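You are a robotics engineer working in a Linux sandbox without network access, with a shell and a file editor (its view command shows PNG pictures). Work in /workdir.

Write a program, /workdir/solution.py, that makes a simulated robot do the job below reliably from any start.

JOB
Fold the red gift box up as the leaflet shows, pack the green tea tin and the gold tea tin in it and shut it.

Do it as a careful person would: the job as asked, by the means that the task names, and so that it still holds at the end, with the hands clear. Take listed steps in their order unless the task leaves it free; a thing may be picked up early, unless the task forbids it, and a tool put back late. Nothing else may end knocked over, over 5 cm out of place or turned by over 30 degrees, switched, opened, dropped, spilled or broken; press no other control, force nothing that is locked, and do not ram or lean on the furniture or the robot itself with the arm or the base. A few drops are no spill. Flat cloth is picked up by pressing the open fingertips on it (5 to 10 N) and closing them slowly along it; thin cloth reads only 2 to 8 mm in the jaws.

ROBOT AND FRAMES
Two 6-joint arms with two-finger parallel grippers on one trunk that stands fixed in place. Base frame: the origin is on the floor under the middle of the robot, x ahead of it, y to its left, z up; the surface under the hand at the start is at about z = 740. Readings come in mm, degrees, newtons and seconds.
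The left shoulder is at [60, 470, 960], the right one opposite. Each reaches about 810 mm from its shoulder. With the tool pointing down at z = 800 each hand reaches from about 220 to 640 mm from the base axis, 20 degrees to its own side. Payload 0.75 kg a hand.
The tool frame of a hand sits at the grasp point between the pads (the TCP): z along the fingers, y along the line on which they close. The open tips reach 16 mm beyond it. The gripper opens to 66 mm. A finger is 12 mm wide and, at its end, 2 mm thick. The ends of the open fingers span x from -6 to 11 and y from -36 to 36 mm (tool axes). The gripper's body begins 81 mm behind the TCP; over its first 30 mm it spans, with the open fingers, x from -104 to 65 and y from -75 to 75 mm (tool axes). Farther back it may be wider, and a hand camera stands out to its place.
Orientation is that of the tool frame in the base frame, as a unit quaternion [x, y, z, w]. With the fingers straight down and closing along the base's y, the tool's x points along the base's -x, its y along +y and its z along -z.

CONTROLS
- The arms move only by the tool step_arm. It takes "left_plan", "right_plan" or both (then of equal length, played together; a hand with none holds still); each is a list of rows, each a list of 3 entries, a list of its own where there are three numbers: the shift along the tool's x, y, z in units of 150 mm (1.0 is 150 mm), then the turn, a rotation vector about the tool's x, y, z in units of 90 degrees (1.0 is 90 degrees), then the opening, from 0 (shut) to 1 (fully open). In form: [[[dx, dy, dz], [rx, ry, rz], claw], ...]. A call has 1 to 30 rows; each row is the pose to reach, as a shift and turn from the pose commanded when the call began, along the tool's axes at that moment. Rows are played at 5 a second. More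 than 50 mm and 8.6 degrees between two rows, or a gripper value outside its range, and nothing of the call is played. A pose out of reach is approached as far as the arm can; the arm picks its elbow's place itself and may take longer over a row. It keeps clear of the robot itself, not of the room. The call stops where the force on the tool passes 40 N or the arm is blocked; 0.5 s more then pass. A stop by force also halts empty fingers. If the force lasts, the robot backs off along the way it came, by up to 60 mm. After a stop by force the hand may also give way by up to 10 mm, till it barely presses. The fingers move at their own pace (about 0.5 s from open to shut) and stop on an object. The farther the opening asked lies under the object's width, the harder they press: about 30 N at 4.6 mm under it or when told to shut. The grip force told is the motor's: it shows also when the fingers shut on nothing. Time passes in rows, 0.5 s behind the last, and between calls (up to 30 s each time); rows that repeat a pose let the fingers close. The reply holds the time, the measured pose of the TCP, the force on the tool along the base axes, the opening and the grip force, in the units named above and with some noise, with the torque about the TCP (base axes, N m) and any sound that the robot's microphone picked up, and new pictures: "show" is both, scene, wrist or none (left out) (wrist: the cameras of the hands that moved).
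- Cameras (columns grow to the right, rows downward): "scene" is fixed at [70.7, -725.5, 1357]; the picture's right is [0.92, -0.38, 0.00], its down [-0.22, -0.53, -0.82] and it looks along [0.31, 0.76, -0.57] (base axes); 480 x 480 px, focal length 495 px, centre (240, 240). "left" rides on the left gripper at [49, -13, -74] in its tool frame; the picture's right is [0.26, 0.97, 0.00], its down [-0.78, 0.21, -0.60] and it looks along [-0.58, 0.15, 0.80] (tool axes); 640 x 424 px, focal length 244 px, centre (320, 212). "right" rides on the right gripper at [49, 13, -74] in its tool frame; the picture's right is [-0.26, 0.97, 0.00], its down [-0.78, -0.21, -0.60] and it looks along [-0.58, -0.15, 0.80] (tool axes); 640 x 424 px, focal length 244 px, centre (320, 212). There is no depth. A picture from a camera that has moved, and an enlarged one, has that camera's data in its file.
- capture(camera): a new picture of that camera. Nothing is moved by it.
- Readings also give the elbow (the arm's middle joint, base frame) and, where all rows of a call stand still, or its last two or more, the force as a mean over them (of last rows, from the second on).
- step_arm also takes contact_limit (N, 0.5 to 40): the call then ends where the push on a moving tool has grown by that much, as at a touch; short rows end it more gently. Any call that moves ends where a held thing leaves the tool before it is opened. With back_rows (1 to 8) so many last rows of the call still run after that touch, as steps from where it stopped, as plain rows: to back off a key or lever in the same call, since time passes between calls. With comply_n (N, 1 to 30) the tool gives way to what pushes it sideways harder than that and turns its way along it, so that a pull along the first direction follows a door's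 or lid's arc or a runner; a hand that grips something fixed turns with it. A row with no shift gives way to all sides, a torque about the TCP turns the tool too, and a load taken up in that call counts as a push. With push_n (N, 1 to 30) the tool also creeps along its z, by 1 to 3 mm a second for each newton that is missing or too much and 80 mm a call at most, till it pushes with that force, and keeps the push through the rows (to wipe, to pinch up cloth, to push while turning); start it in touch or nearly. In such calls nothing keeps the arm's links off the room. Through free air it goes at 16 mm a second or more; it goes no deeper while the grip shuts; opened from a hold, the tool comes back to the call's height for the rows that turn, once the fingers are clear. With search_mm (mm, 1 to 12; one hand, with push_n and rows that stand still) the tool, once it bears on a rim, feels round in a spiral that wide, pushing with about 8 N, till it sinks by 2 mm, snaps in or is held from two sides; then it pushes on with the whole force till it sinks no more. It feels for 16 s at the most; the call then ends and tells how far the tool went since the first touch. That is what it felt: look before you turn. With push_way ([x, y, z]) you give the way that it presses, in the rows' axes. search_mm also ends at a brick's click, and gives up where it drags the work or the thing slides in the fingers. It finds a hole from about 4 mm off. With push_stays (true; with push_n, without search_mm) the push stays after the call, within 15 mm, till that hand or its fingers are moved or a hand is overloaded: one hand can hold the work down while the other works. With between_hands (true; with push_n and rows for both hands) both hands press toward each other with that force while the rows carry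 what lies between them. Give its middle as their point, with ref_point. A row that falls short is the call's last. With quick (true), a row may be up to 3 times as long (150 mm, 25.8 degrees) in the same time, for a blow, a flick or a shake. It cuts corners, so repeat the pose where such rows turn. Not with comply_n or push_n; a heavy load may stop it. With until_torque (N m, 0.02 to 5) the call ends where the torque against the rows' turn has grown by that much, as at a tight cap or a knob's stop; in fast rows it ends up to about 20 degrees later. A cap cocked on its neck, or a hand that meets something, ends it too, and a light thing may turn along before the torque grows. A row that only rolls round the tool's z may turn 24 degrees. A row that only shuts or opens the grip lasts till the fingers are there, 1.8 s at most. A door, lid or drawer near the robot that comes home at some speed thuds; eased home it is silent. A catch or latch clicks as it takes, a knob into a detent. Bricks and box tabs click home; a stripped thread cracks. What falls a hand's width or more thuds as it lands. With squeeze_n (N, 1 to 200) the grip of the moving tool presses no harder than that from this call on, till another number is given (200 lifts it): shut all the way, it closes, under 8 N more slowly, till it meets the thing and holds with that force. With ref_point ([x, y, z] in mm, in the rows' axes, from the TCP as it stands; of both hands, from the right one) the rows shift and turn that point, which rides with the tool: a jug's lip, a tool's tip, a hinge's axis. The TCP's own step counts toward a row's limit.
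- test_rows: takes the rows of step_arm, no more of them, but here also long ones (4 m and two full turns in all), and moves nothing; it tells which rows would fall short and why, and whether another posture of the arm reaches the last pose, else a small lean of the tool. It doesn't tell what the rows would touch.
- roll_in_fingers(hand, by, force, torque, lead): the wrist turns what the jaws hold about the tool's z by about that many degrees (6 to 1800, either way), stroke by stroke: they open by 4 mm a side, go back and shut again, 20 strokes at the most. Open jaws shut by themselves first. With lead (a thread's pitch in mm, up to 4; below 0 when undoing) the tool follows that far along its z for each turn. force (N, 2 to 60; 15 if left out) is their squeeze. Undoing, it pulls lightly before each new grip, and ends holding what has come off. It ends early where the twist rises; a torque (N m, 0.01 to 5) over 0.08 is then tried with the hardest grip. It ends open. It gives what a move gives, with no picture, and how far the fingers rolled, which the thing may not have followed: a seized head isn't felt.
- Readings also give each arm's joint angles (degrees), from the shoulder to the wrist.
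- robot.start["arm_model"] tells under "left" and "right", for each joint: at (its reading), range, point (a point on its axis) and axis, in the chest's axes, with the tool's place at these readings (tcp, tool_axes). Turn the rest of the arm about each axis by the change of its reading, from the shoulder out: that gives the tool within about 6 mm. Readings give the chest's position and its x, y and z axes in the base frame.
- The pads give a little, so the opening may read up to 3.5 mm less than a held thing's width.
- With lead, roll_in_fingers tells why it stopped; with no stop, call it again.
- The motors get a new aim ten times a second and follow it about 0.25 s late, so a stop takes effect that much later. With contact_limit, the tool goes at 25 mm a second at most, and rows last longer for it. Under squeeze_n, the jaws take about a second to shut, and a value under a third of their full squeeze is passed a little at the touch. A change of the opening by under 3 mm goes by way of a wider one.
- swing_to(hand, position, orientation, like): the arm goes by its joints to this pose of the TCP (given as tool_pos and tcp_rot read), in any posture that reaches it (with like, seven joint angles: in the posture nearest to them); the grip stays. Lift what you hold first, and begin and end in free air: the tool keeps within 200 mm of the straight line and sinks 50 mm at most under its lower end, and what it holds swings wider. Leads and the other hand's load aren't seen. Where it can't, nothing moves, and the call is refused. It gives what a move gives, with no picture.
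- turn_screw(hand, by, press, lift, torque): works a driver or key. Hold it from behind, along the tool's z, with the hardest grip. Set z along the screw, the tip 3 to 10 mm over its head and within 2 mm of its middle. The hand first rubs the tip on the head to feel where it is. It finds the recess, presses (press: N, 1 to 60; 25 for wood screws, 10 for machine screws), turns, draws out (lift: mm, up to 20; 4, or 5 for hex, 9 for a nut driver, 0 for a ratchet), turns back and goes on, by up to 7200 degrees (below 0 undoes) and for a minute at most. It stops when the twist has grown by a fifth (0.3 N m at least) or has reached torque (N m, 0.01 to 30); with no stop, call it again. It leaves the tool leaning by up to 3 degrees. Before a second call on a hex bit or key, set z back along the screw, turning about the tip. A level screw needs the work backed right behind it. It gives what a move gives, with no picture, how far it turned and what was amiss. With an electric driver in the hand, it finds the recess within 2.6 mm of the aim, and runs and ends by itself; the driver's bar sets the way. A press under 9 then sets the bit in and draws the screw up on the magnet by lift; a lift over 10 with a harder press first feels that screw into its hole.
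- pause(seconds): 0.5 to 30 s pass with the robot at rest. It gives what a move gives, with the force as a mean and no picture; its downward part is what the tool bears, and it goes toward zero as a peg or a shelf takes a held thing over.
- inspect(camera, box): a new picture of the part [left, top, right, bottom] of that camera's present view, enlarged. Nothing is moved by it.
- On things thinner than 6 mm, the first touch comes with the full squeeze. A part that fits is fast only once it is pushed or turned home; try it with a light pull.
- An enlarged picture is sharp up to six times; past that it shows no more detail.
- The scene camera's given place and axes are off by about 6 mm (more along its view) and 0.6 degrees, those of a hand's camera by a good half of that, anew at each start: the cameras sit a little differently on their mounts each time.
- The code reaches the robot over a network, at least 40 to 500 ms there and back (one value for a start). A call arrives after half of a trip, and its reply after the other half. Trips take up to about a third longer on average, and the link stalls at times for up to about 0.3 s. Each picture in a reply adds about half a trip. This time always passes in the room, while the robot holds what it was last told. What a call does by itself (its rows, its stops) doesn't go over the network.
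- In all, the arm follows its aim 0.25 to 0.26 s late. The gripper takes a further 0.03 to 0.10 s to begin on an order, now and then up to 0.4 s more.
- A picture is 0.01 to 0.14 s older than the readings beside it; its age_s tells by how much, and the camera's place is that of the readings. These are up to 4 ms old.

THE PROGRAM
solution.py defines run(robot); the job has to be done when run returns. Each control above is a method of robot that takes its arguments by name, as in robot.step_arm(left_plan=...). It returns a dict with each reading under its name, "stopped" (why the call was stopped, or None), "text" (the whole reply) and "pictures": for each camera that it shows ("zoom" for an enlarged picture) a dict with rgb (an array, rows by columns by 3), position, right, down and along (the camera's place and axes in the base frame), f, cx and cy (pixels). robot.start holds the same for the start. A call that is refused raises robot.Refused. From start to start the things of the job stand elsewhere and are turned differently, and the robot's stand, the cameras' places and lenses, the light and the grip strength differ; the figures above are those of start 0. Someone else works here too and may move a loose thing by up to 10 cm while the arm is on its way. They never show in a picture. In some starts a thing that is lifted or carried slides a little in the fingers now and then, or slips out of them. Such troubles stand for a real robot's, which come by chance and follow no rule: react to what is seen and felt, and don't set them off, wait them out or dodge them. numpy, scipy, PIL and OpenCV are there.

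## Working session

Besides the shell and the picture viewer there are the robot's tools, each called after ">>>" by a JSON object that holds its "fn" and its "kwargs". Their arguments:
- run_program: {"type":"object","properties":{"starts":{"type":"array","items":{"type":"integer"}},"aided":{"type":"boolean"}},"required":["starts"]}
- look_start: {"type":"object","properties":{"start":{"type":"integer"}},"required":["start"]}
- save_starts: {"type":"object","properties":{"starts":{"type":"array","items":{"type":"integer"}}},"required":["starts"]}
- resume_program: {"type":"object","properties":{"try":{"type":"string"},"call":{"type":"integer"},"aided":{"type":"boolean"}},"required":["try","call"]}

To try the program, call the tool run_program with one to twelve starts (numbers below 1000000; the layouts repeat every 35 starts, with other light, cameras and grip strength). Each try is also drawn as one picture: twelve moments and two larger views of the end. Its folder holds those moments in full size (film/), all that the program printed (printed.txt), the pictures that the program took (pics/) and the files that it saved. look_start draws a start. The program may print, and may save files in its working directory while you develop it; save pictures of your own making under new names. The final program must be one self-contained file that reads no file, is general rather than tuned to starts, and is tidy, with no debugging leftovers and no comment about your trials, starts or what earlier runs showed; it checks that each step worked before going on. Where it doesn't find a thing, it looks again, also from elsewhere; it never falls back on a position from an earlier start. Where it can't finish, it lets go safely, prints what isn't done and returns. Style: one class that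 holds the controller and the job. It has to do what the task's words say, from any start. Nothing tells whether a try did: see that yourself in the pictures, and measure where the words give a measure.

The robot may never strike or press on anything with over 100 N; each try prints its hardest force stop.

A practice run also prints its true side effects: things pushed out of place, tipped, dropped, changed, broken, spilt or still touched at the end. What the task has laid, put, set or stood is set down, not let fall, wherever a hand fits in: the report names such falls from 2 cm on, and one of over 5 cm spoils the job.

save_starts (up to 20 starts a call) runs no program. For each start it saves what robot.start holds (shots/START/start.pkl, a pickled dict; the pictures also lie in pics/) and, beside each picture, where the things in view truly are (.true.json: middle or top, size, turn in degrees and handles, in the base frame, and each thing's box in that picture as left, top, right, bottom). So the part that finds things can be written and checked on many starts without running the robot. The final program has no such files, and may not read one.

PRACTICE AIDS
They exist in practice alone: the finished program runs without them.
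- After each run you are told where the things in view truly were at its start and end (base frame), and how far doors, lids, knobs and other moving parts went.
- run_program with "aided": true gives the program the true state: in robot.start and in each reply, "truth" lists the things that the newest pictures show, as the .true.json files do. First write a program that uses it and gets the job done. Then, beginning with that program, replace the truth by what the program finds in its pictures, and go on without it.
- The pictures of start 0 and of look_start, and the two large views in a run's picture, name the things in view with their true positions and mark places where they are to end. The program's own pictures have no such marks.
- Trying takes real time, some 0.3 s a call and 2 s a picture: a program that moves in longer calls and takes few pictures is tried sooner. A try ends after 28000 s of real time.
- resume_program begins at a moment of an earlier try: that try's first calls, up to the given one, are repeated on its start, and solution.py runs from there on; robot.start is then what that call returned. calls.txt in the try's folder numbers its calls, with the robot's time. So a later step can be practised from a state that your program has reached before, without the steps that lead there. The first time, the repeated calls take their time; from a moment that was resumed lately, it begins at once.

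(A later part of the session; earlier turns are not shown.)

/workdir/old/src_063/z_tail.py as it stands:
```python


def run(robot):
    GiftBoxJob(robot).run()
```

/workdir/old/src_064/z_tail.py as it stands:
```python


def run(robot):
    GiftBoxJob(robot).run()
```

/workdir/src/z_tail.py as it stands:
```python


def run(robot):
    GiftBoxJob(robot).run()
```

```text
truly, at the end (base frame, mm): red gift box middle [399.0, 1.0, 741.0], turned 180.0 degrees; red gift box wall top middle [399.0, 80.0, 795.0], turned to 79.9 degrees (shut 90.0, open 0.0); red gift box front wall middle [399.0, 83.0, 768.0], turned to 89.6 degrees (shut 90.0, open 0.0); red gift box inner wall middle [399.0, 76.0, 770.0], turned to 99.2 degrees (shut 90.0, open 0.0); red gift box lid flap middle [399.0, 71.0, 766.0], turned to 85.2 degrees (shut 90.0, open 0.0); red gift box lid middle [398.0, -6.0, 791.0], turned to 94.7 degrees (shut 90.0, open 0.0); red gift box right lid wing middle [320.0, -3.0, 771.0], turned to 98.8 degrees (shut 90.0, open 0.0); red gift box left lid wing middle [477.0, -4.0, 771.0], turned to 100.0 degrees (shut 90.0, open 0.0); red gift box right side middle [312.0, 1.0, 768.0], turned to 89.7 degrees (shut 90.0, open 0.0); red gift box left side middle [485.0, 1.0, 768.0], turned to 90.9 degrees (shut 90.0, open 0.0); red gift box back wall middle [398.0, -82.0, 768.0], turned to 87.8 degrees (shut 90.0, open 0.0); red gift box right back ear middle [341.0, -77.0, 768.0], turned to 89.5 degrees (shut 90.0, open 0.0); dotted back panel middle [570.0, -520.0, 812.0], turned 0.0 degrees
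truly, parts that move: red gift box right lid wing turns from 90 (shut) to 0 (open) degrees: 0 at the start, 0 to 172 on the way, 98.8 at the end; red gift box right back ear turns from 90 (shut) to 0 (open) degrees: 0 at the start, -60.7 to 164.1 on the way, 89.5 at the end; red gift box lid turns from 90 (shut) to 0 (open) degrees: 0 at the start, -0.2 to 94.7 on the way, 94.7 at the end; red gift box right front ear turns from 90 (shut) to 0 (open) degrees: -0 at the start, -54.9 to 160.5 on the way, 89.6 at the end; red gift box lid flap turns from 90 (shut) to 0 (open) degrees: 0 at the start, 0 to 118.1 on the way, 85.2 at the end; red gift box back wall turns from 90 (shut) to 0 (open) degrees: -0 at the start, -0.8 to 90.5 on the way, 87.8 at the end; red gift box inner wall turns from 90 (shut) to 0 (open) degrees: -0 at the start, -0 to 100.4 on the way, 99.2 at the end; red gift box wall top turns from 90 (shut) to 0 (open) degrees: -0 at the start, -0 to 91.9 on the way, 79.9 at the end
Could not roll the front wall at this try: stopped on purpose.
The box is folded, packed and shut.

start 20: the program ran to its end; ended at 946 s after 320 calls; force stops 0; side effects: none; picture: runs/067_start20/film.png
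truly, at the start (base frame, mm): red gift box middle [405.0, 147.0, 741.0], turned 160.0 degrees; green tea tin middle [448.0, 414.0, 750.0], turned 9.0 degrees; red gift box inside top [405.0, 145.0, 743.0], turned 160.0 degrees; gold tea tin middle [564.0, -257.0, 750.0], turned 115.0 degrees; red gift box right front ear middle [336.0, 287.0, 741.0], turned to -0.0 degrees (shut 90.0, open 0.0); red gift box inner wall middle [463.0, 304.0, 741.0], turned to -0.0 degrees (shut 90.0, open 0.0); red gift box wall top middle [453.0, 277.0, 741.0], turned to -0.0 degrees (shut 90.0, open 0.0); red gift box front wall middle [443.0, 249.0, 741.0], turned to -0.0 degrees (shut 90.0, open 0.0); red gift box lid middle [333.0, -51.0, 741.0], turned to 0.0 degrees (shut 90.0, open 0.0); red gift box right lid wing middle [236.0, -19.0, 741.0], turned to 0.0 degrees (shut 90.0, open 0.0); red gift box right side middle [299.0, 186.0, 741.0], turned to -0.0 degrees (shut 90.0, open 0.0); red gift box lid flap middle [299.0, -144.0, 741.0], turned to 0.0 degrees (shut 90.0, open 0.0); red gift box left front ear middle [548.0, 209.0, 741.0], turned to -0.0 degrees (shut 90.0, open 0.0); red gift box back wall middle [368.0, 45.0, 741.0], turned to -0.0 degrees (shut 90.0, open 0.0); red gift box right back ear middle [262.0, 85.0, 741.0], turned to 0.0 degrees (shut 90.0, open 0.0); red gift box left lid wing middle [428.0, -90.0, 741.0], turned to 0.0 degrees (shut 90.0, open 0.0)
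truly, at the end (base frame, mm): red gift box middle [397.0, -7.0, 741.0], turned -179.0 degrees; red gift box wall top middle [396.0, 71.0, 795.0], turned to 82.1 degrees (shut 90.0, open 0.0); red gift box front wall middle [396.0, 75.0, 768.0], turned to 89.5 degrees (shut 90.0, open 0.0); red gift box inner wall middle [396.0, 68.0, 769.0], turned to 97.0 degrees (shut 90.0, open 0.0); red gift box lid flap middle [396.0, 63.0, 766.0], turned to 85.1 degrees (shut 90.0, open 0.0); dotted back panel middle [470.0, -470.0, 812.0], turned 0.0 degrees; red gift box lid middle [397.0, -14.0, 791.0], turned to 94.6 degrees (shut 90.0, open 0.0); red gift box left lid wing middle [476.0, -11.0, 771.0], turned to 99.8 degrees (shut 90.0, open 0.0); red gift box left side middle [483.0, -6.0, 768.0], turned to 91.1 degrees (shut 90.0, open 0.0); red gift box right lid wing middle [318.0, -12.0, 771.0], turned to 98.8 degrees (shut 90.0, open 0.0); red gift box right side middle [311.0, -8.0, 768.0], turned to 90.0 degrees (shut 90.0, open 0.0); red gift box back wall middle [398.0, -90.0, 768.0], turned to 87.8 degrees (shut 90.0, open 0.0); red gift box right back ear middle [341.0, -86.0, 768.0], turned to 89.5 degrees (shut 90.0, open 0.0); gift box leaflet middle [756.0, 3.0, 873.0], turned -88.0 degrees
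truly, parts that move: red gift box right front ear turns from 90 (shut) to 0 (open) degrees: -0 at the start, -54.5 to 159.3 on the way, 89.6 at the end; red gift box inner wall turns from 90 (shut) to 0 (open) degrees: -0 at the start, -0 to 99.6 on the way, 97 at the end; red gift box wall top turns from 90 (shut) to 0 (open) degrees: -0 at the start, -0 to 97.7 on the way, 82.1 at the end; red gift box front wall turns from 90 (shut) to 0 (open) degrees: -0 at the start, -0 to 90.5 on the way, 89.5 at the end; red gift box lid turns from 90 (shut) to 0 (open) degrees: 0 at the start, -0.2 to 94.7 on the way, 94.6 at the end; red gift box right lid wing turns from 90 (shut) to 0 (open) degrees: 0 at the start, 0 to 172 on the way, 98.8 at the end; red gift box right side turns from 90 (shut) to 0 (open) degrees: -0 at the start, -0 to 154.6 on the way, 90 at the end; red gift box lid flap turns from 90 (shut) to 0 (open) degrees: 0 at the start, 0 to 118.1 on the way, 85.1 at the end
Could not roll the front wall at this try: stopped on purpose.
The box is folded, packed and shut.

start 22: the program ran to its end; ended at 834 s after 317 calls; force stops 0; side effects: none; picture: runs/067_start22/film.png
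truly, at the start (base frame, mm): red gift box middle [401.0, 52.0, 741.0], turned 143.0 degrees; green tea tin middle [362.0, 380.0, 750.0], turned 75.0 degrees; red gift box inside top [400.0, 50.0, 743.0], turned 143.0 degrees; gold tea tin middle [417.0, -313.0, 750.0], turned 83.0 degrees; red gift box right front ear middle [376.0, 206.0, 741.0], turned to -0.0 degrees (shut 90.0, open 0.0); red gift box inner wall middle [502.0, 185.0, 741.0], turned to -0.0 degrees (shut 90.0, open 0.0); red gift box wall top middle [485.0, 162.0, 741.0], turned to -0.0 degrees (shut 90.0, open 0.0); red gift box front wall middle [467.0, 138.0, 741.0], turned to -0.0 degrees (shut 90.0, open 0.0); red gift box right side middle [311.0, 120.0, 741.0], turned to 0.0 degrees (shut 90.0, open 0.0); red gift box lid middle [273.0, -116.0, 741.0], turned to -0.0 degrees (shut 90.0, open 0.0); red gift box back wall middle [335.0, -34.0, 741.0], turned to -0.0 degrees (shut 90.0, open 0.0); red gift box right lid wing middle [189.0, -57.0, 741.0], turned to 0.0 degrees (shut 90.0, open 0.0); red gift box right back ear middle [246.0, 35.0, 741.0], turned to 0.0 degrees (shut 90.0, open 0.0); red gift box left front ear middle [556.0, 69.0, 741.0], turned to -0.0 degrees (shut 90.0, open 0.0); red gift box left lid wing middle [352.0, -181.0, 741.0], turned to 0.0 degrees (shut 90.0, open 0.0); red gift box lid flap middle [213.0, -195.0, 741.0], turned to 0.0 degrees (shut 90.0, open 0.0)
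truly, at the end (base frame, mm): red gift box middle [396.0, -6.0, 741.0], turned -179.0 degrees; red gift box wall top middle [395.0, 72.0, 795.0], turned to 80.5 degrees (shut 90.0, open 0.0); red gift box front wall middle [395.0, 76.0, 768.0], turned to 89.5 degrees (shut 90.0, open 0.0); red gift box inner wall middle [395.0, 68.0, 769.0], turned to 98.6 degrees (shut 90.0, open 0.0); red gift box lid flap middle [395.0, 64.0, 766.0], turned to 85.1 degrees (shut 90.0, open 0.0); red gift box lid middle [396.0, -13.0, 791.0], turned to 94.7 degrees (shut 90.0, open 0.0); red gift box left side middle [482.0, -5.0, 768.0], turned to 91.0 degrees (shut 90.0, open 0.0); red gift box right lid wing middle [317.0, -12.0, 771.0], turned to 97.6 degrees (shut 90.0, open 0.0); red gift box right side middle [309.0, -7.0, 768.0], turned to 89.7 degrees (shut 90.0, open 0.0); red gift box back wall middle [397.0, -89.0, 768.0], turned to 87.8 degrees (shut 90.0, open 0.0); red gift box right back ear middle [340.0, -85.0, 768.0], turned to 89.5 degrees (shut 90.0, open 0.0); gift box leaflet middle [734.0, 67.0, 873.0], turned -93.0 degrees
truly, parts that move: red gift box right front ear turns from 90 (shut) to 0 (open) degrees: -0 at the start, -55.7 to 160.4 on the way, 89.6 at the end; red gift box inner wall turns from 90 (shut) to 0 (open) degrees: -0 at the start, -0 to 100.4 on the way, 98.6 at the end; red gift box wall top turns from 90 (shut) to 0 (open) degrees: -0 at the start, -0 to 97.4 on the way, 80.5 at the end; red gift box front wall turns from 90 (shut) to 0 (open) degrees: -0 at the start, -0 to 90.5 on the way, 89.5 at the end; red gift box right side turns from 90 (shut) to 0 (open) degrees: 0 at the start, 0 to 154.8 on the way, 89.7 at the end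; red gift box lid turns from 90 (shut) to 0 (open) degrees: -0 at the start, -0.2 to 94.7 on the way, 94.7 at the end; red gift box back wall turns from 90 (shut) to 0 (open) degrees: -0 at the start, -0.5 to 90.5 on the way, 87.8 at the end; red gift box right lid wing turns from 90 (shut) to 0 (open) degrees: 0 at the start, 0 to 172 on the way, 97.6 at the end
The box is folded, packed and shut.

start 25: the program ran to its end; ended at 810 s after 311 calls; force stops 0; side effects: none; picture: runs/067_start25/film.png
truly, at the start (base frame, mm): red gift box middle [444.0, 74.0, 741.0], turned -180.0 degrees; green tea tin middle [501.0, 387.0, 750.0], turned 100.0 degrees; red gift box inside top [444.0, 73.0, 743.0], turned -180.0 degrees; gold tea tin middle [618.0, -330.0, 750.0], turned -164.0 degrees; red gift box inner wall middle [444.0, 242.0, 741.0], turned to -0.0 degrees (shut 90.0, open 0.0); red gift box wall top middle [444.0, 213.0, 741.0], turned to -0.0 degrees (shut 90.0, open 0.0); red gift box front wall middle [444.0, 183.0, 741.0], turned to -0.0 degrees (shut 90.0, open 0.0); red gift box right front ear middle [331.0, 182.0, 741.0], turned to -0.0 degrees (shut 90.0, open 0.0); red gift box left front ear middle [557.0, 182.0, 741.0], turned to -0.0 degrees (shut 90.0, open 0.0); red gift box right side middle [331.0, 74.0, 741.0], turned to -0.0 degrees (shut 90.0, open 0.0); red gift box right back ear middle [331.0, -33.0, 741.0], turned to 0.0 degrees (shut 90.0, open 0.0); red gift box left side middle [558.0, 74.0, 741.0], turned to -0.0 degrees (shut 90.0, open 0.0); red gift box right lid wing middle [342.0, -140.0, 741.0], turned to 0.0 degrees (shut 90.0, open 0.0); red gift box back wall middle [444.0, -34.0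, 741.0], turned to -0.0 degrees (shut 90.0, open 0.0); red gift box lid middle [444.0, -137.0, 741.0], turned to 0.0 degrees (shut 90.0, open 0.0); red gift box lid flap middle [445.0, -235.0, 741.0], turned to 0.0 degrees (shut 90.0, open 0.0)
truly, at the end (base frame, mm): red gift box middle [403.0, -4.0, 741.0], turned -180.0 degrees; red gift box wall top middle [403.0, 75.0, 795.0], turned to 82.4 degrees (shut 90.0, open 0.0); red gift box front wall middle [403.0, 78.0, 768.0], turned to 89.5 degrees (shut 90.0, open 0.0); red gift box inner wall middle [403.0, 71.0, 769.0], turned to 96.9 degrees (shut 90.0, open 0.0); red gift box lid flap middle [403.0, 66.0, 766.0], turned to 84.9 degrees (shut 90.0, open 0.0); red gift box lid middle [403.0, -11.0, 791.0], turned to 94.7 degrees (shut 90.0, open 0.0); red gift box left lid wing middle [482.0, -9.0, 771.0], turned to 97.9 degrees (shut 90.0, open 0.0); red gift box right lid wing middle [324.0, -9.0, 771.0], turned to 98.0 degrees (shut 90.0, open 0.0); red gift box left side middle [489.0, -4.0, 768.0], turned to 90.9 degrees (shut 90.0, open 0.0); red gift box right side middle [316.0, -4.0, 768.0], turned to 89.7 degrees (shut 90.0, open 0.0); dotted back panel middle [470.0, -520.0, 812.0], turned 0.0 degrees; red gift box back wall middle [403.0, -87.0, 768.0], turned to 87.8 degrees (shut 90.0, open 0.0); front sign middle [335.0, -625.0, 764.0], turned -90.0 degrees; upright middle [605.0, -595.0, 829.0], turned -90.0 degrees; gift box leaflet middle [748.0, -19.0, 873.0], turned -98.0 degrees; upright middle [605.0, -655.0, 829.0], turned -90.0 degrees
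truly, parts that move: red gift box inner wall turns from 90 (shut) to 0 (open) degrees: -0 at the start, -1.3 to 99.8 on the way, 96.9 at the end; red gift box wall top turns from 90 (shut) to 0 (open) degrees: -0 at the start, -0 to 97.3 on the way, 82.4 at the end; red gift box front wall turns from 90 (shut) to 0 (open) degrees: -0 at the start, -0 to 90.5 on the way, 89.5 at the end; red gift box right front ear turns from 90 (shut) to 0 (open) degrees: -0 at the start, -53.6 to 161 on the way, 89.6 at the end; red gift box left front ear turns from 90 (shut) to 0 (open) degrees: -0 at the start, -51.9 to 159.8 on the way, 89.6 at the end; red gift box right side turns from 90 (shut) to 0 (open) degrees: -0 at the start, -0 to 154.2 on the way, 89.7 at the end; red gift box right back ear turns from 90 (shut) to 0 (open) degrees: 0 at the start, -56.8 to 158.7 on the way, 89.5 at the end; red gift box left side turns from 90 (shut) to 0 (open) degrees: -0 at the start, -0 to 154.1 on the way, 90.9 at the end
The box is folded, packed and shut.

start 26: the program ran to its end; ended at 964 s after 389 calls; force stops 0; side effects: none; picture: runs/067_start26/film.png
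truly, at the start (base frame, mm): red gift box middle [425.0, 115.0, 741.0], turned -165.0 degrees; green tea tin middle [341.0, 361.0, 750.0], turned -159.0 degrees; red gift box inside top [425.0, 113.0, 743.0], turned -165.0 degrees; gold tea tin middle [578.0, -324.0, 750.0], turned 162.0 degrees; red gift box front wall middle [396.0, 219.0, 741.0], turned to -0.0 degrees (shut 90.0, open 0.0); red gift box wall top middle [389.0, 248.0, 741.0], turned to -0.0 degrees (shut 90.0, open 0.0); red gift box inner wall middle [381.0, 276.0, 741.0], turned to -0.0 degrees (shut 90.0, open 0.0); red gift box right front ear middle [288.0, 189.0, 741.0], turned to -0.0 degrees (shut 90.0, open 0.0); red gift box right side middle [316.0, 85.0, 741.0], turned to -0.0 degrees (shut 90.0, open 0.0); red gift box right back ear middle [344.0, -19.0, 741.0], turned to 0.0 degrees (shut 90.0, open 0.0); red gift box left front ear middle [506.0, 248.0, 741.0], turned to -0.0 degrees (shut 90.0, open 0.0); red gift box right lid wing middle [383.0, -119.0, 741.0], turned to 0.0 degrees (shut 90.0, open 0.0); red gift box left side middle [534.0, 144.0, 741.0], turned to -0.0 degrees (shut 90.0, open 0.0); red gift box back wall middle [453.0, 10.0, 741.0], turned to -0.0 degrees (shut 90.0, open 0.0); red gift box lid middle [481.0, -89.0, 741.0], turned to 0.0 degrees (shut 90.0, open 0.0); red gift box left back ear middle [562.0, 41.0, 741.0], turned to 0.0 degrees (shut 90.0, open 0.0)
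truly, at the end (base frame, mm): red gift box middle [411.0, -2.0, 741.0], turned 180.0 degrees; red gift box wall top middle [411.0, 76.0, 795.0], turned to 81.3 degrees (shut 90.0, open 0.0); red gift box front wall middle [411.0, 79.0, 768.0], turned to 89.5 degrees (shut 90.0, open 0.0); red gift box inner wall middle [411.0, 72.0, 769.0], turned to 97.9 degrees (shut 90.0, open 0.0); red gift box lid flap middle [411.0, 68.0, 766.0], turned to 85.1 degrees (shut 90.0, open 0.0); red gift box lid middle [411.0, -9.0, 791.0], turned to 94.7 degrees (shut 90.0, open 0.0); red gift box left lid wing middle [490.0, -7.0, 771.0], turned to 98.7 degrees (shut 90.0, open 0.0); red gift box right lid wing middle [332.0, -7.0, 771.0], turned to 97.9 degrees (shut 90.0, open 0.0); red gift box left side middle [497.0, -3.0, 768.0], turned to 89.7 degrees (shut 90.0, open 0.0); red gift box right side middle [324.0, -2.0, 768.0], turned to 89.7 degrees (shut 90.0, open 0.0); dotted back panel middle [470.0, -520.0, 812.0], turned 0.0 degrees; red gift box back wall middle [410.0, -85.0, 768.0], turned to 87.8 degrees (shut 90.0, open 0.0); red gift box right back ear middle [353.0, -81.0, 768.0], turned to 89.5 degrees (shut 90.0, open 0.0); gift box leaflet middle [735.0, 25.0, 873.0], turned -94.0 degrees; front sign middle [335.0, -625.0, 764.0], turned -90.0 degrees; upright middle [605.0, -595.0, 829.0], turned -90.0 degrees
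truly, parts that move: red gift box front wall turns from 90 (shut) to 0 (open) degrees: -0 at the start, -0 to 90.5 on the way, 89.5 at the end; red gift box wall top turns from 90 (shut) to 0 (open) degrees: -0 at the start, -0 to 97.2 on the way, 81.3 at the end; red gift box inner wall turns from 90 (shut) to 0 (open) degrees: -0 at the start, -0 to 100.1 on the way, 97.9 at the end; red gift box right front ear turns from 90 (shut) to 0 (open) degrees: -0 at the start, -54.4 to 160.4 on the way, 89.6 at the end; red gift box right side turns from 90 (shut) to 0 (open) degrees: -0 at the start, -0 to 154.3 on the way, 89.7 at the end; red gift box right back ear turns from 90 (shut) to 0 (open) degrees: 0 at the start, -57.1 to 161.2 on the way, 89.5 at the end; red gift box left front ear turns from 90 (shut) to 0 (open) degrees: -0 at the start, -51.8 to 160.7 on the way, 89.8 at the end; red gift box right lid wing turns from 90 (shut) to 0 (open) degrees: 0 at the start, 0 to 172 on the way, 97.9 at the end
Could not pack the green tin at this try: a move was stopped.
Could not pack the green tin at this try: a finger has landed on the green tin.
Could not pack the green tin at this try: a finger has landed on the green tin.
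The box is folded, packed and shut.

start 28: the program ran to its end; ended at 862 s after 308 calls; force stops 0; side effects: none; picture: runs/067_start28/film.png
truly, at the start (base frame, mm): red gift box middle [441.0, 95.0, 741.0], turned 163.0 degrees; green tea tin middle [577.0, 379.0, 750.0], turned 116.0 degrees; red gift box inside top [440.0, 93.0, 743.0], turned 163.0 degrees; gold tea tin middle [551.0, -297.0, 750.0], turned 106.0 degrees; red gift box lid middle [380.0, -107.0, 741.0], turned to -0.0 degrees (shut 90.0, open 0.0); red gift box right lid wing middle [281.0, -81.0, 741.0], turned to 0.0 degrees (shut 90.0, open 0.0); red gift box back wall middle [410.0, -9.0, 741.0], turned to -0.0 degrees (shut 90.0, open 0.0); red gift box right back ear middle [302.0, 25.0, 741.0], turned to 0.0 degrees (shut 90.0, open 0.0); red gift box lid flap middle [351.0, -202.0, 741.0], turned to 0.0 degrees (shut 90.0, open 0.0); red gift box left lid wing middle [477.0, -140.0, 741.0], turned to 0.0 degrees (shut 90.0, open 0.0); red gift box right front ear middle [364.0, 230.0, 741.0], turned to -0.0 degrees (shut 90.0, open 0.0); red gift box left back ear middle [518.0, -41.0, 741.0], turned to 0.0 degrees (shut 90.0, open 0.0); red gift box right side middle [333.0, 128.0, 741.0], turned to -0.0 degrees (shut 90.0, open 0.0); red gift box front wall middle [472.0, 198.0, 741.0], turned to -0.0 degrees (shut 90.0, open 0.0); red gift box wall top middle [481.0, 227.0, 741.0], turned to -0.0 degrees (shut 90.0, open 0.0); red gift box inner wall middle [489.0, 255.0, 741.0], turned to -0.0 degrees (shut 90.0, open 0.0)
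truly, at the end (base frame, mm): red gift box middle [404.0, 0.0, 741.0], turned 180.0 degrees; red gift box wall top middle [404.0, 79.0, 795.0], turned to 79.3 degrees (shut 90.0, open 0.0); red gift box front wall middle [404.0, 82.0, 768.0], turned to 89.6 degrees (shut 90.0, open 0.0); red gift box inner wall middle [404.0, 75.0, 770.0], turned to 99.8 degrees (shut 90.0, open 0.0); red gift box lid flap middle [404.0, 70.0, 766.0], turned to 85.2 degrees (shut 90.0, open 0.0); red gift box lid middle [404.0, -7.0, 791.0], turned to 94.7 degrees (shut 90.0, open 0.0); red gift box left lid wing middle [482.0, -5.0, 771.0], turned to 99.3 degrees (shut 90.0, open 0.0); red gift box left side middle [490.0, 0.0, 768.0], turned to 91.0 degrees (shut 90.0, open 0.0); red gift box right lid wing middle [325.0, -4.0, 771.0], turned to 98.6 degrees (shut 90.0, open 0.0); red gift box right side middle [317.0, 0.0, 768.0], turned to 90.2 degrees (shut 90.0, open 0.0); red gift box back wall middle [404.0, -82.0, 768.0], turned to 87.8 degrees (shut 90.0, open 0.0); dotted back panel middle [520.0, -520.0, 812.0], turned 0.0 degrees; upright middle [655.0, -595.0, 829.0], turned -90.0 degrees; gift box leaflet middle [798.0, -113.0, 873.0], turned -99.0 degrees; upright middle [655.0, -655.0, 829.0], turned -90.0 degrees
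truly, parts that move: red gift box lid turns from 90 (shut) to 0 (open) degrees: -0 at the start, -0.2 to 94.7 on the way, 94.7 at the end; red gift box right lid wing turns from 90 (shut) to 0 (open) degrees: 0 at the start, 0 to 172 on the way, 98.6 at the end; red gift box back wall turns from 90 (shut) to 0 (open) degrees: -0 at the start, -0.4 to 90.5 on the way, 87.8 at the end; red gift box right back ear turns from 90 (shut) to 0 (open) degrees: 0 at the start, -55.5 to 159.5 on the way, 89.5 at the end; red gift box lid flap turns from 90 (shut) to 0 (open) degrees: 0 at the start, 0 to 118.2 on the way, 85.2 at the end; red gift box left lid wing turns from 90 (shut) to 0 (open) degrees: 0 at the start, 0 to 172 on the way, 99.3 at the end; red gift box right front ear turns from 90 (shut) to 0 (open) degrees: -0 at the start, -53.1 to 159.6 on the way, 89.6 at the end; red gift box left back ear turns from 90 (shut) to 0 (open) degrees: 0 at the start, -57.4 to 162.6 on the way, 89.5 at the end
The box is folded, packed and shut.

start 15: the program ran to its end; ended at 901 s after 320 calls; force stops 0; side effects: none; picture: runs/067_start15/film.png
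truly, at the start (base frame, mm): red gift box middle [380.0, 175.0, 741.0], turned -179.0 degrees; green tea tin middle [327.0, 466.0, 750.0], turned -126.0 degrees; red gift box inside top [380.0, 173.0, 743.0], turned -179.0 degrees; gold tea tin middle [426.0, -259.0, 750.0], turned 144.0 degrees; red gift box inner wall middle [377.0, 343.0, 741.0], turned to -0.0 degrees (shut 90.0, open 0.0); red gift box wall top middle [378.0, 313.0, 741.0], turned to -0.0 degrees (shut 90.0, open 0.0); red gift box right lid wing middle [280.0, -41.0, 741.0], turned to 0.0 degrees (shut 90.0, open 0.0); red gift box front wall middle [378.0, 283.0, 741.0], turned to -0.0 degrees (shut 90.0, open 0.0); red gift box right back ear middle [268.0, 66.0, 741.0], turned to 0.0 degrees (shut 90.0, open 0.0); red gift box lid middle [383.0, -36.0, 741.0], turned to 0.0 degrees (shut 90.0, open 0.0); red gift box back wall middle [381.0, 67.0, 741.0], turned to -0.0 degrees (shut 90.0, open 0.0); red gift box right front ear middle [265.0, 281.0, 741.0], turned to -0.0 degrees (shut 90.0, open 0.0); red gift box left front ear middle [491.0, 284.0, 741.0], turned to -0.0 degrees (shut 90.0, open 0.0); red gift box lid flap middle [384.0, -135.0, 741.0], turned to 0.0 degrees (shut 90.0, open 0.0); red gift box right side middle [266.0, 173.0, 741.0], turned to -0.0 degrees (shut 90.0, open 0.0); red gift box left lid wing middle [485.0, -38.0, 741.0], turned to 0.0 degrees (shut 90.0, open 0.0)
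truly, at the end (base frame, mm): red gift box middle [400.0, 1.0, 741.0], turned -178.0 degrees; red gift box wall top middle [398.0, 80.0, 795.0], turned to 80.6 degrees (shut 90.0, open 0.0); dotted back panel middle [420.0, -420.0, 812.0], turned 0.0 degrees; red gift box front wall middle [398.0, 83.0, 768.0], turned to 89.5 degrees (shut 90.0, open 0.0); red gift box inner wall middle [398.0, 76.0, 769.0], turned to 98.5 degrees (shut 90.0, open 0.0); red gift box lid flap middle [398.0, 71.0, 766.0], turned to 85.1 degrees (shut 90.0, open 0.0); red gift box lid middle [400.0, -6.0, 791.0], turned to 94.7 degrees (shut 90.0, open 0.0); red gift box left side middle [486.0, 4.0, 768.0], turned to 91.0 degrees (shut 90.0, open 0.0); red gift box right lid wing middle [321.0, -6.0, 771.0], turned to 97.6 degrees (shut 90.0, open 0.0); red gift box right side middle [313.0, -2.0, 768.0], turned to 89.7 degrees (shut 90.0, open 0.0); orange ticket middle [365.0, -490.0, 766.0], turned -90.0 degrees; purple ticket middle [445.0, -490.0, 766.0], turned -90.0 degrees; red gift box back wall middle [403.0, -82.0, 768.0], turned to 87.8 degrees (shut 90.0, open 0.0); upright middle [555.0, -495.0, 829.0], turned -90.0 degrees; red gift box right back ear middle [345.0, -79.0, 768.0], turned to 89.5 degrees (shut 90.0, open 0.0); front sign middle [285.0, -525.0, 764.0], turned -90.0 degrees
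truly, parts that move: red gift box inner wall turns from 90 (shut) to 0 (open) degrees: -0 at the start, -0 to 100.5 on the way, 98.5 at the end; red gift box wall top turns from 90 (shut) to 0 (open) degrees: -0 at the start, -0 to 97.4 on the way, 80.6 at the end; red gift box right lid wing turns from 90 (shut) to 0 (open) degrees: 0 at the start, 0 to 172 on the way, 97.6 at the end; red gift box front wall turns from 90 (shut) to 0 (open) degrees: -0 at the start, -0 to 90.5 on the way, 89.5 at the end; red gift box right back ear turns from 90 (shut) to 0 (open) degrees: 0 at the start, -59.5 to 161.7 on the way, 89.5 at the end; red gift box lid turns from 90 (shut) to 0 (open) degrees: 0 at the start, -0.2 to 94.7 on the way, 94.7 at the end; red gift box back wall turns from 90 (shut) to 0 (open) degrees: -0 at the start, -0.1 to 90.5 on the way, 87.8 at the end; red gift box right front ear turns from 90 (shut) to 0 (open) degrees: -0 at the start, -55.3 to 162.7 on the way, 89.6 at the end
The box is folded, packed and shut.
```

```bash
cd /workdir; mkdir -p old/src_067; cp src/*.py old/src_067/; for d in runs/067*; do echo "== ${d#runs/067_} $(grep -h mid $d/out.txt | sed "s/.*{//; s/'//g") | $(grep STOWED $d/out.txt | tail -1 | cut -c16-) | $(grep -h -E 'pick z|lowered' $d/out.txt | tail -4 | sed 's/^\[[0-9]*\] *//; s/ w .*//; s/lowered//; s/pick z//' | tr '\n' ' ' | tr -s ' ')"; grep -E "  > |FORCE|PRY" $d/out.txt | grep -v heard | cut -c1-120; done
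```

```text
== start13 back: 86.0, lid: 76.4, flap: 110.2, top: 81.6} |  green x-74..-9 y-60..64 gold x3..61 y-49..72 |  5.6 [-33. 2.7 13.6] 7.7 [34.5 3.8 13.7] 
== start15 back: 85.6, lid: 73.7, flap: 106.8, top: 80.6} |  gold x5..62 y-53..67 green x-70..-2 y-63..62 |  7.3 [-34.9 -0.1 11.3] 7.2 [33.6 2.8 13.3] 
== start16 back: 85.8, lid: 75.2, flap: 105.7, top: 79.9} |  green x-69..-8 y-57..65 gold x5..61 y-51..69 |  5.2 [-34.8 2. 12.8] 6.7 [33.4 3.8 11.4] 
[89]   FORCE left 29 w work
== start20 back: 86.1, lid: 77.3, flap: 109.7, top: 82.0} |  gold x2..62 y-53..69 green x-69..-7 y-50..73 |  5.3 [-34.4 1.3 12.7] 7.5 [33.5 3.2 12.8] 
== start22 back: 86.2, lid: 78.0, flap: 104.5, top: 80.5} |  green x-70..-11 y-58..63 gold x3..60 y-48..72 |  6.8 [-35. 0.4 11.6] 7.4 [34.7 4.1 11.2] 
== start25 back: 86.0, lid: 76.7, flap: 110.7, top: 81.9} |  gold x3..60 y-51..69 green x-72..-11 y-57..65 |  6.4 [-35.3 1.7 13.6] 6.9 [34.4 4. 12.3] 
[120]   > stopped in row 23 (left hand): the held thing left the tool; the commanded pose is now the measured one
== start26 back: 86.0, lid: 76.5, flap: 111.5, top: 81.2} |  green x-74..-0 y-56..72 gold x7..66 y-52..69 |  6.4 [-35.7 1.5 12.5] 7.3 [33.3 3.8 12.5] 
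[240]   > stopped in row 10 (left hand): the held thing left the tool; the commanded pose is now the measured one
== start28 back: 86.1, lid: 77.3, flap: 111.2, top: 79.3} |  green x-71..-7 y-60..63 gold x4..60 y-49..71 |  6.0 [-35.3 0.4 13.6] 8.2 [34.3 4.4 13.4] 
[206]   FORCE left 30 w hold
== start31 back: 86.0, lid: 76.4, flap: 108.2, top: 80.0} |  green x-68..-5 y-61..62 gold x4..60 y-50..70 |  3.9 [-32.9 1.1 11.4] 8.7 [33.6 3.4 13.8] 
[157]   FORCE left 30 w hold
== start33 back: 86.0, lid: 76.4, flap: 111.6, top: 81.7} |  gold x0..63 y-51..72 green x-70..-5 y-56..68 |  6.5 [-34. 1.1 12.2] 9.0 [33.1 3.6 13.6] 
== start4 back: 86.0, lid: 76.8, flap: 109.0, top: 82.0} |  gold x4..61 y-53..67 green x-67..-9 y-53..68 |  5.2 [-34. 1.9 14. ] 6.9 [32.9 3.3 13. ] 
== start9 back: 85.9, lid: 75.8, flap: 107.7, top: 80.1} |  gold x1..58 y-58..63 green x-72..-9 y-45..78 |  8.3 [-32.9 3.8 12.9] 6.8 [33.8 2.5 12.3] 
```

```bash
cd /workdir; sed -n '/pack the green tin #0/,/SNAP shut/p' runs/067_start26/out.txt | grep -v " T \[" | cut -c1-150; sed -n '/pack the green tin #0/,/pack the gold/p' runs/067_start4/out.txt | grep -v " T \[" | cut -c1-150
```

```text
[231] SNAP pack the green tin #0 t=624
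[234]    TIN green [341.0, 361.0, 750.0] -159.0 0 err [-5.   0.8  0.8] 
[236]    TIN green [341.0, 361.0, 750.0] -159.0 0 err [-4.8  0.   0.8] 
[239]    pick z 6.6 w 54.9
[240]   > stopped in row 10 (left hand): the held thing left the tool; the commanded pose is now the measured one
[240] PRINT Could not pack the green tin at this try: a move was stopped.
[250]    TIN green [342.0, 362.0, 750.0] -168.0 0 err None TIN MISS
[250]    TIN gold [578.0, -324.0, 750.0] 162.0 0 err [ 4.2 -2.2  1.8] 
[253]    TIN green [342.0, 362.0, 750.0] -168.0 0 err None TIN MISS
[253]    TIN gold [578.0, -324.0, 750.0] 162.0 0 err None TIN MISS
[256]    TIN green [342.0, 362.0, 750.0] -168.0 0 err None TIN MISS
[256]    TIN gold [578.0, -324.0, 750.0] 162.0 0 err [ 4.8 -1.5  0. ] 
[258]    STOWED
[258] SNAP pack the green tin #1 t=674
[261]    TIN green [342.0, 362.0, 750.0] -168.0 0 err [-4.  -1.   0.5] 
[263]    TIN green [342.0, 362.0, 750.0] -168.0 0 err [-5.8  4.  -0.2] 
[266]    pick z 6.4 w 55.0
[268]    lowered [-35.7   1.5  12.5] w 55.0
[279]    TIN green [443.0, -5.0, 753.0] 179.0 0 err [-1.8 -5.   1.2] 
[279]    TIN gold [578.0, -324.0, 750.0] 162.0 0 err [ 4.5 -2.   2. ] 
[281]    STOWED green x-60..1 y-50..72
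[281] SNAP move the box #0 t=724
[289] SNAP pack the gold tin #0 t=738
[291]    TIN gold [578.0, -324.0, 750.0] 162.0 0 err [1.  0.5 0. ] 
[296]    TIN gold [545.0, -323.0, 750.0] 162.0 0 err [0.5 0.5 0.2] 
[298]    TIN gold [545.0, -323.0, 750.0] 162.0 0 err [0.5 1.2 0.8] 
[300]    TIN gold [545.0, -323.0, 750.0] 162.0 0 err [ 0.8  1.5 -0.2] 
[303]    pick z 7.3 w 55.2
[306]    lowered [33.3  3.8 12.5] w 55.2
[317]    TIN green [446.0, -4.0, 753.0] -176.0 0 err [-0.8 -5.   1.5] 
[317]    TIN gold [370.0, -5.0, 753.0] 179.0 0 err [-2.8 -5.8  0.8] 
[319]    STOWED green x-80..-12 y-55..70 gold x4..60 y-50..70
[319] SNAP pack the green tin #0 t=810
[322]    TIN green [446.0, -4.0, 753.0] -176.0 0 err [-2. -4.  2.] 
[324]    TIN green [448.0, -4.0, 753.0] -176.0 0 err [-2.   0.   1.5] 
[326] PRINT Could not pack the green tin at this try: a finger has landed on the green tin.
[336]    TIN green [453.0, -6.0, 753.0] -176.0 0 err [-1.8 -5.5  1. ] 
[336]    TIN gold [381.0, -3.0, 753.0] 178.0 0 err [-4.2 -5.  -0.2] 
[338]    STOWED green x-76..-3 y-55..72 gold x6..64 y-51..69
[338] SNAP move the box #0 t=851
[346] SNAP pack the green tin #1 t=865
[349]    TIN green [444.0, -3.0, 753.0] -173.0 0 err [-2. -1.  1.] 
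[351]    TIN green [444.0, -3.0, 753.0] -173.0 0 err [-2.  -1.8  1.2] 
[353] PRINT Could not pack the green tin at this try: a finger has landed on the green tin.
[363]    TIN green [448.0, -4.0, 753.0] -172.0 0 err [-2.2 -5.2  0.2] 
[363]    TIN gold [375.0, -3.0, 753.0] -180.0 0 err [-3.2 -5.8  0.8] 
[365]    STOWED green x-74..-0 y-56..72 gold x7..66 y-52..69
[365] SNAP shut the lid #0 t=906
[213] SNAP pack the green tin #0 t=580
[215]    TIN green [471.0, 379.0, 750.0] 92.0 0 err [3. 1. 4.] 
[217]    TIN green [471.0, 379.0, 750.0] 92.0 0 err [3. 1. 4.] 
[220]    pick z 6.2 w 55.8
[223] PRINT Could not pack the green tin at this try: dropped on purpose.
[233]    TIN gold [509.0, -359.0, 750.0] -59.0 0 err None TIN MISS
[233]    TIN green [434.0, 8.0, 753.0] -3.0 0 err [ 3.2 -5.   0. ] 
[235]    STOWED green x-64..-2 y-62..60
[235] SNAP pack the green tin #1 t=627
[238]    TIN green [434.0, 8.0, 753.0] -3.0 0 err [ 3.2 -2.5  0. ] 
[240]    TIN green [434.0, 8.0, 753.0] -3.0 0 err [4.  0.5 1. ] 
[243]    pick z 5.2 w 55.4
[245]    lowered [-34.    1.9  14. ] w 55.2
[256]    TIN gold [509.0, -359.0, 750.0] -59.0 0 err None TIN MISS
[256]    TIN green [435.0, 1.0, 753.0] -2.0 0 err [ 3.  -6.5  0.2] 
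[258]    STOWED green x-57..-1 y-52..69
[258] SNAP move the box #0 t=675
[266] SNAP pack the gold tin #0 t=689
```

```bash
cd /workdir && wc -l src/*.py && cat t/build.py
```

```text
  191 src/a_head.py
  184 src/b_arm.py
  397 src/c_see.py
  384 src/d_fold.py
  132 src/e_pack.py
  199 src/f_job.py
    4 src/z_tail.py
 1491 total
# build.py EXPERIMENT [RUN CALL] | build.py final
import sys,glob,pickle,base64,zlib,numpy as np
sys.path.insert(0,'t');from logs import records
src=''.join(open(f).read() for f in sorted(glob.glob('src/[a-y]_*.py')))
if sys.argv[1]=='final': open('solution.py','w').write(src+open('src/z_tail.py').read());sys.exit()
res=None
if len(sys.argv)>2:
    snaps={r[0]:r for r in records(sys.argv[2]) if r[1]=='snap'};n=int(sys.argv[3]) if len(sys.argv)>3 else max(snaps)
    pic={k:np.asarray(v).tolist() for k,v in snaps[n][3]['picture'].items() if k!='rgb'}
    res=(n,base64.b64encode(zlib.compress(snaps[n][2])).decode(),pic);print('resume',glob.glob(f'runs/{sys.argv[2]}*')[0],n)
open('solution.py','w').write(src+open('t/dev.py').read()+f'RESUME={res!r}\n'+open(f't/{sys.argv[1]}.py').read())
```

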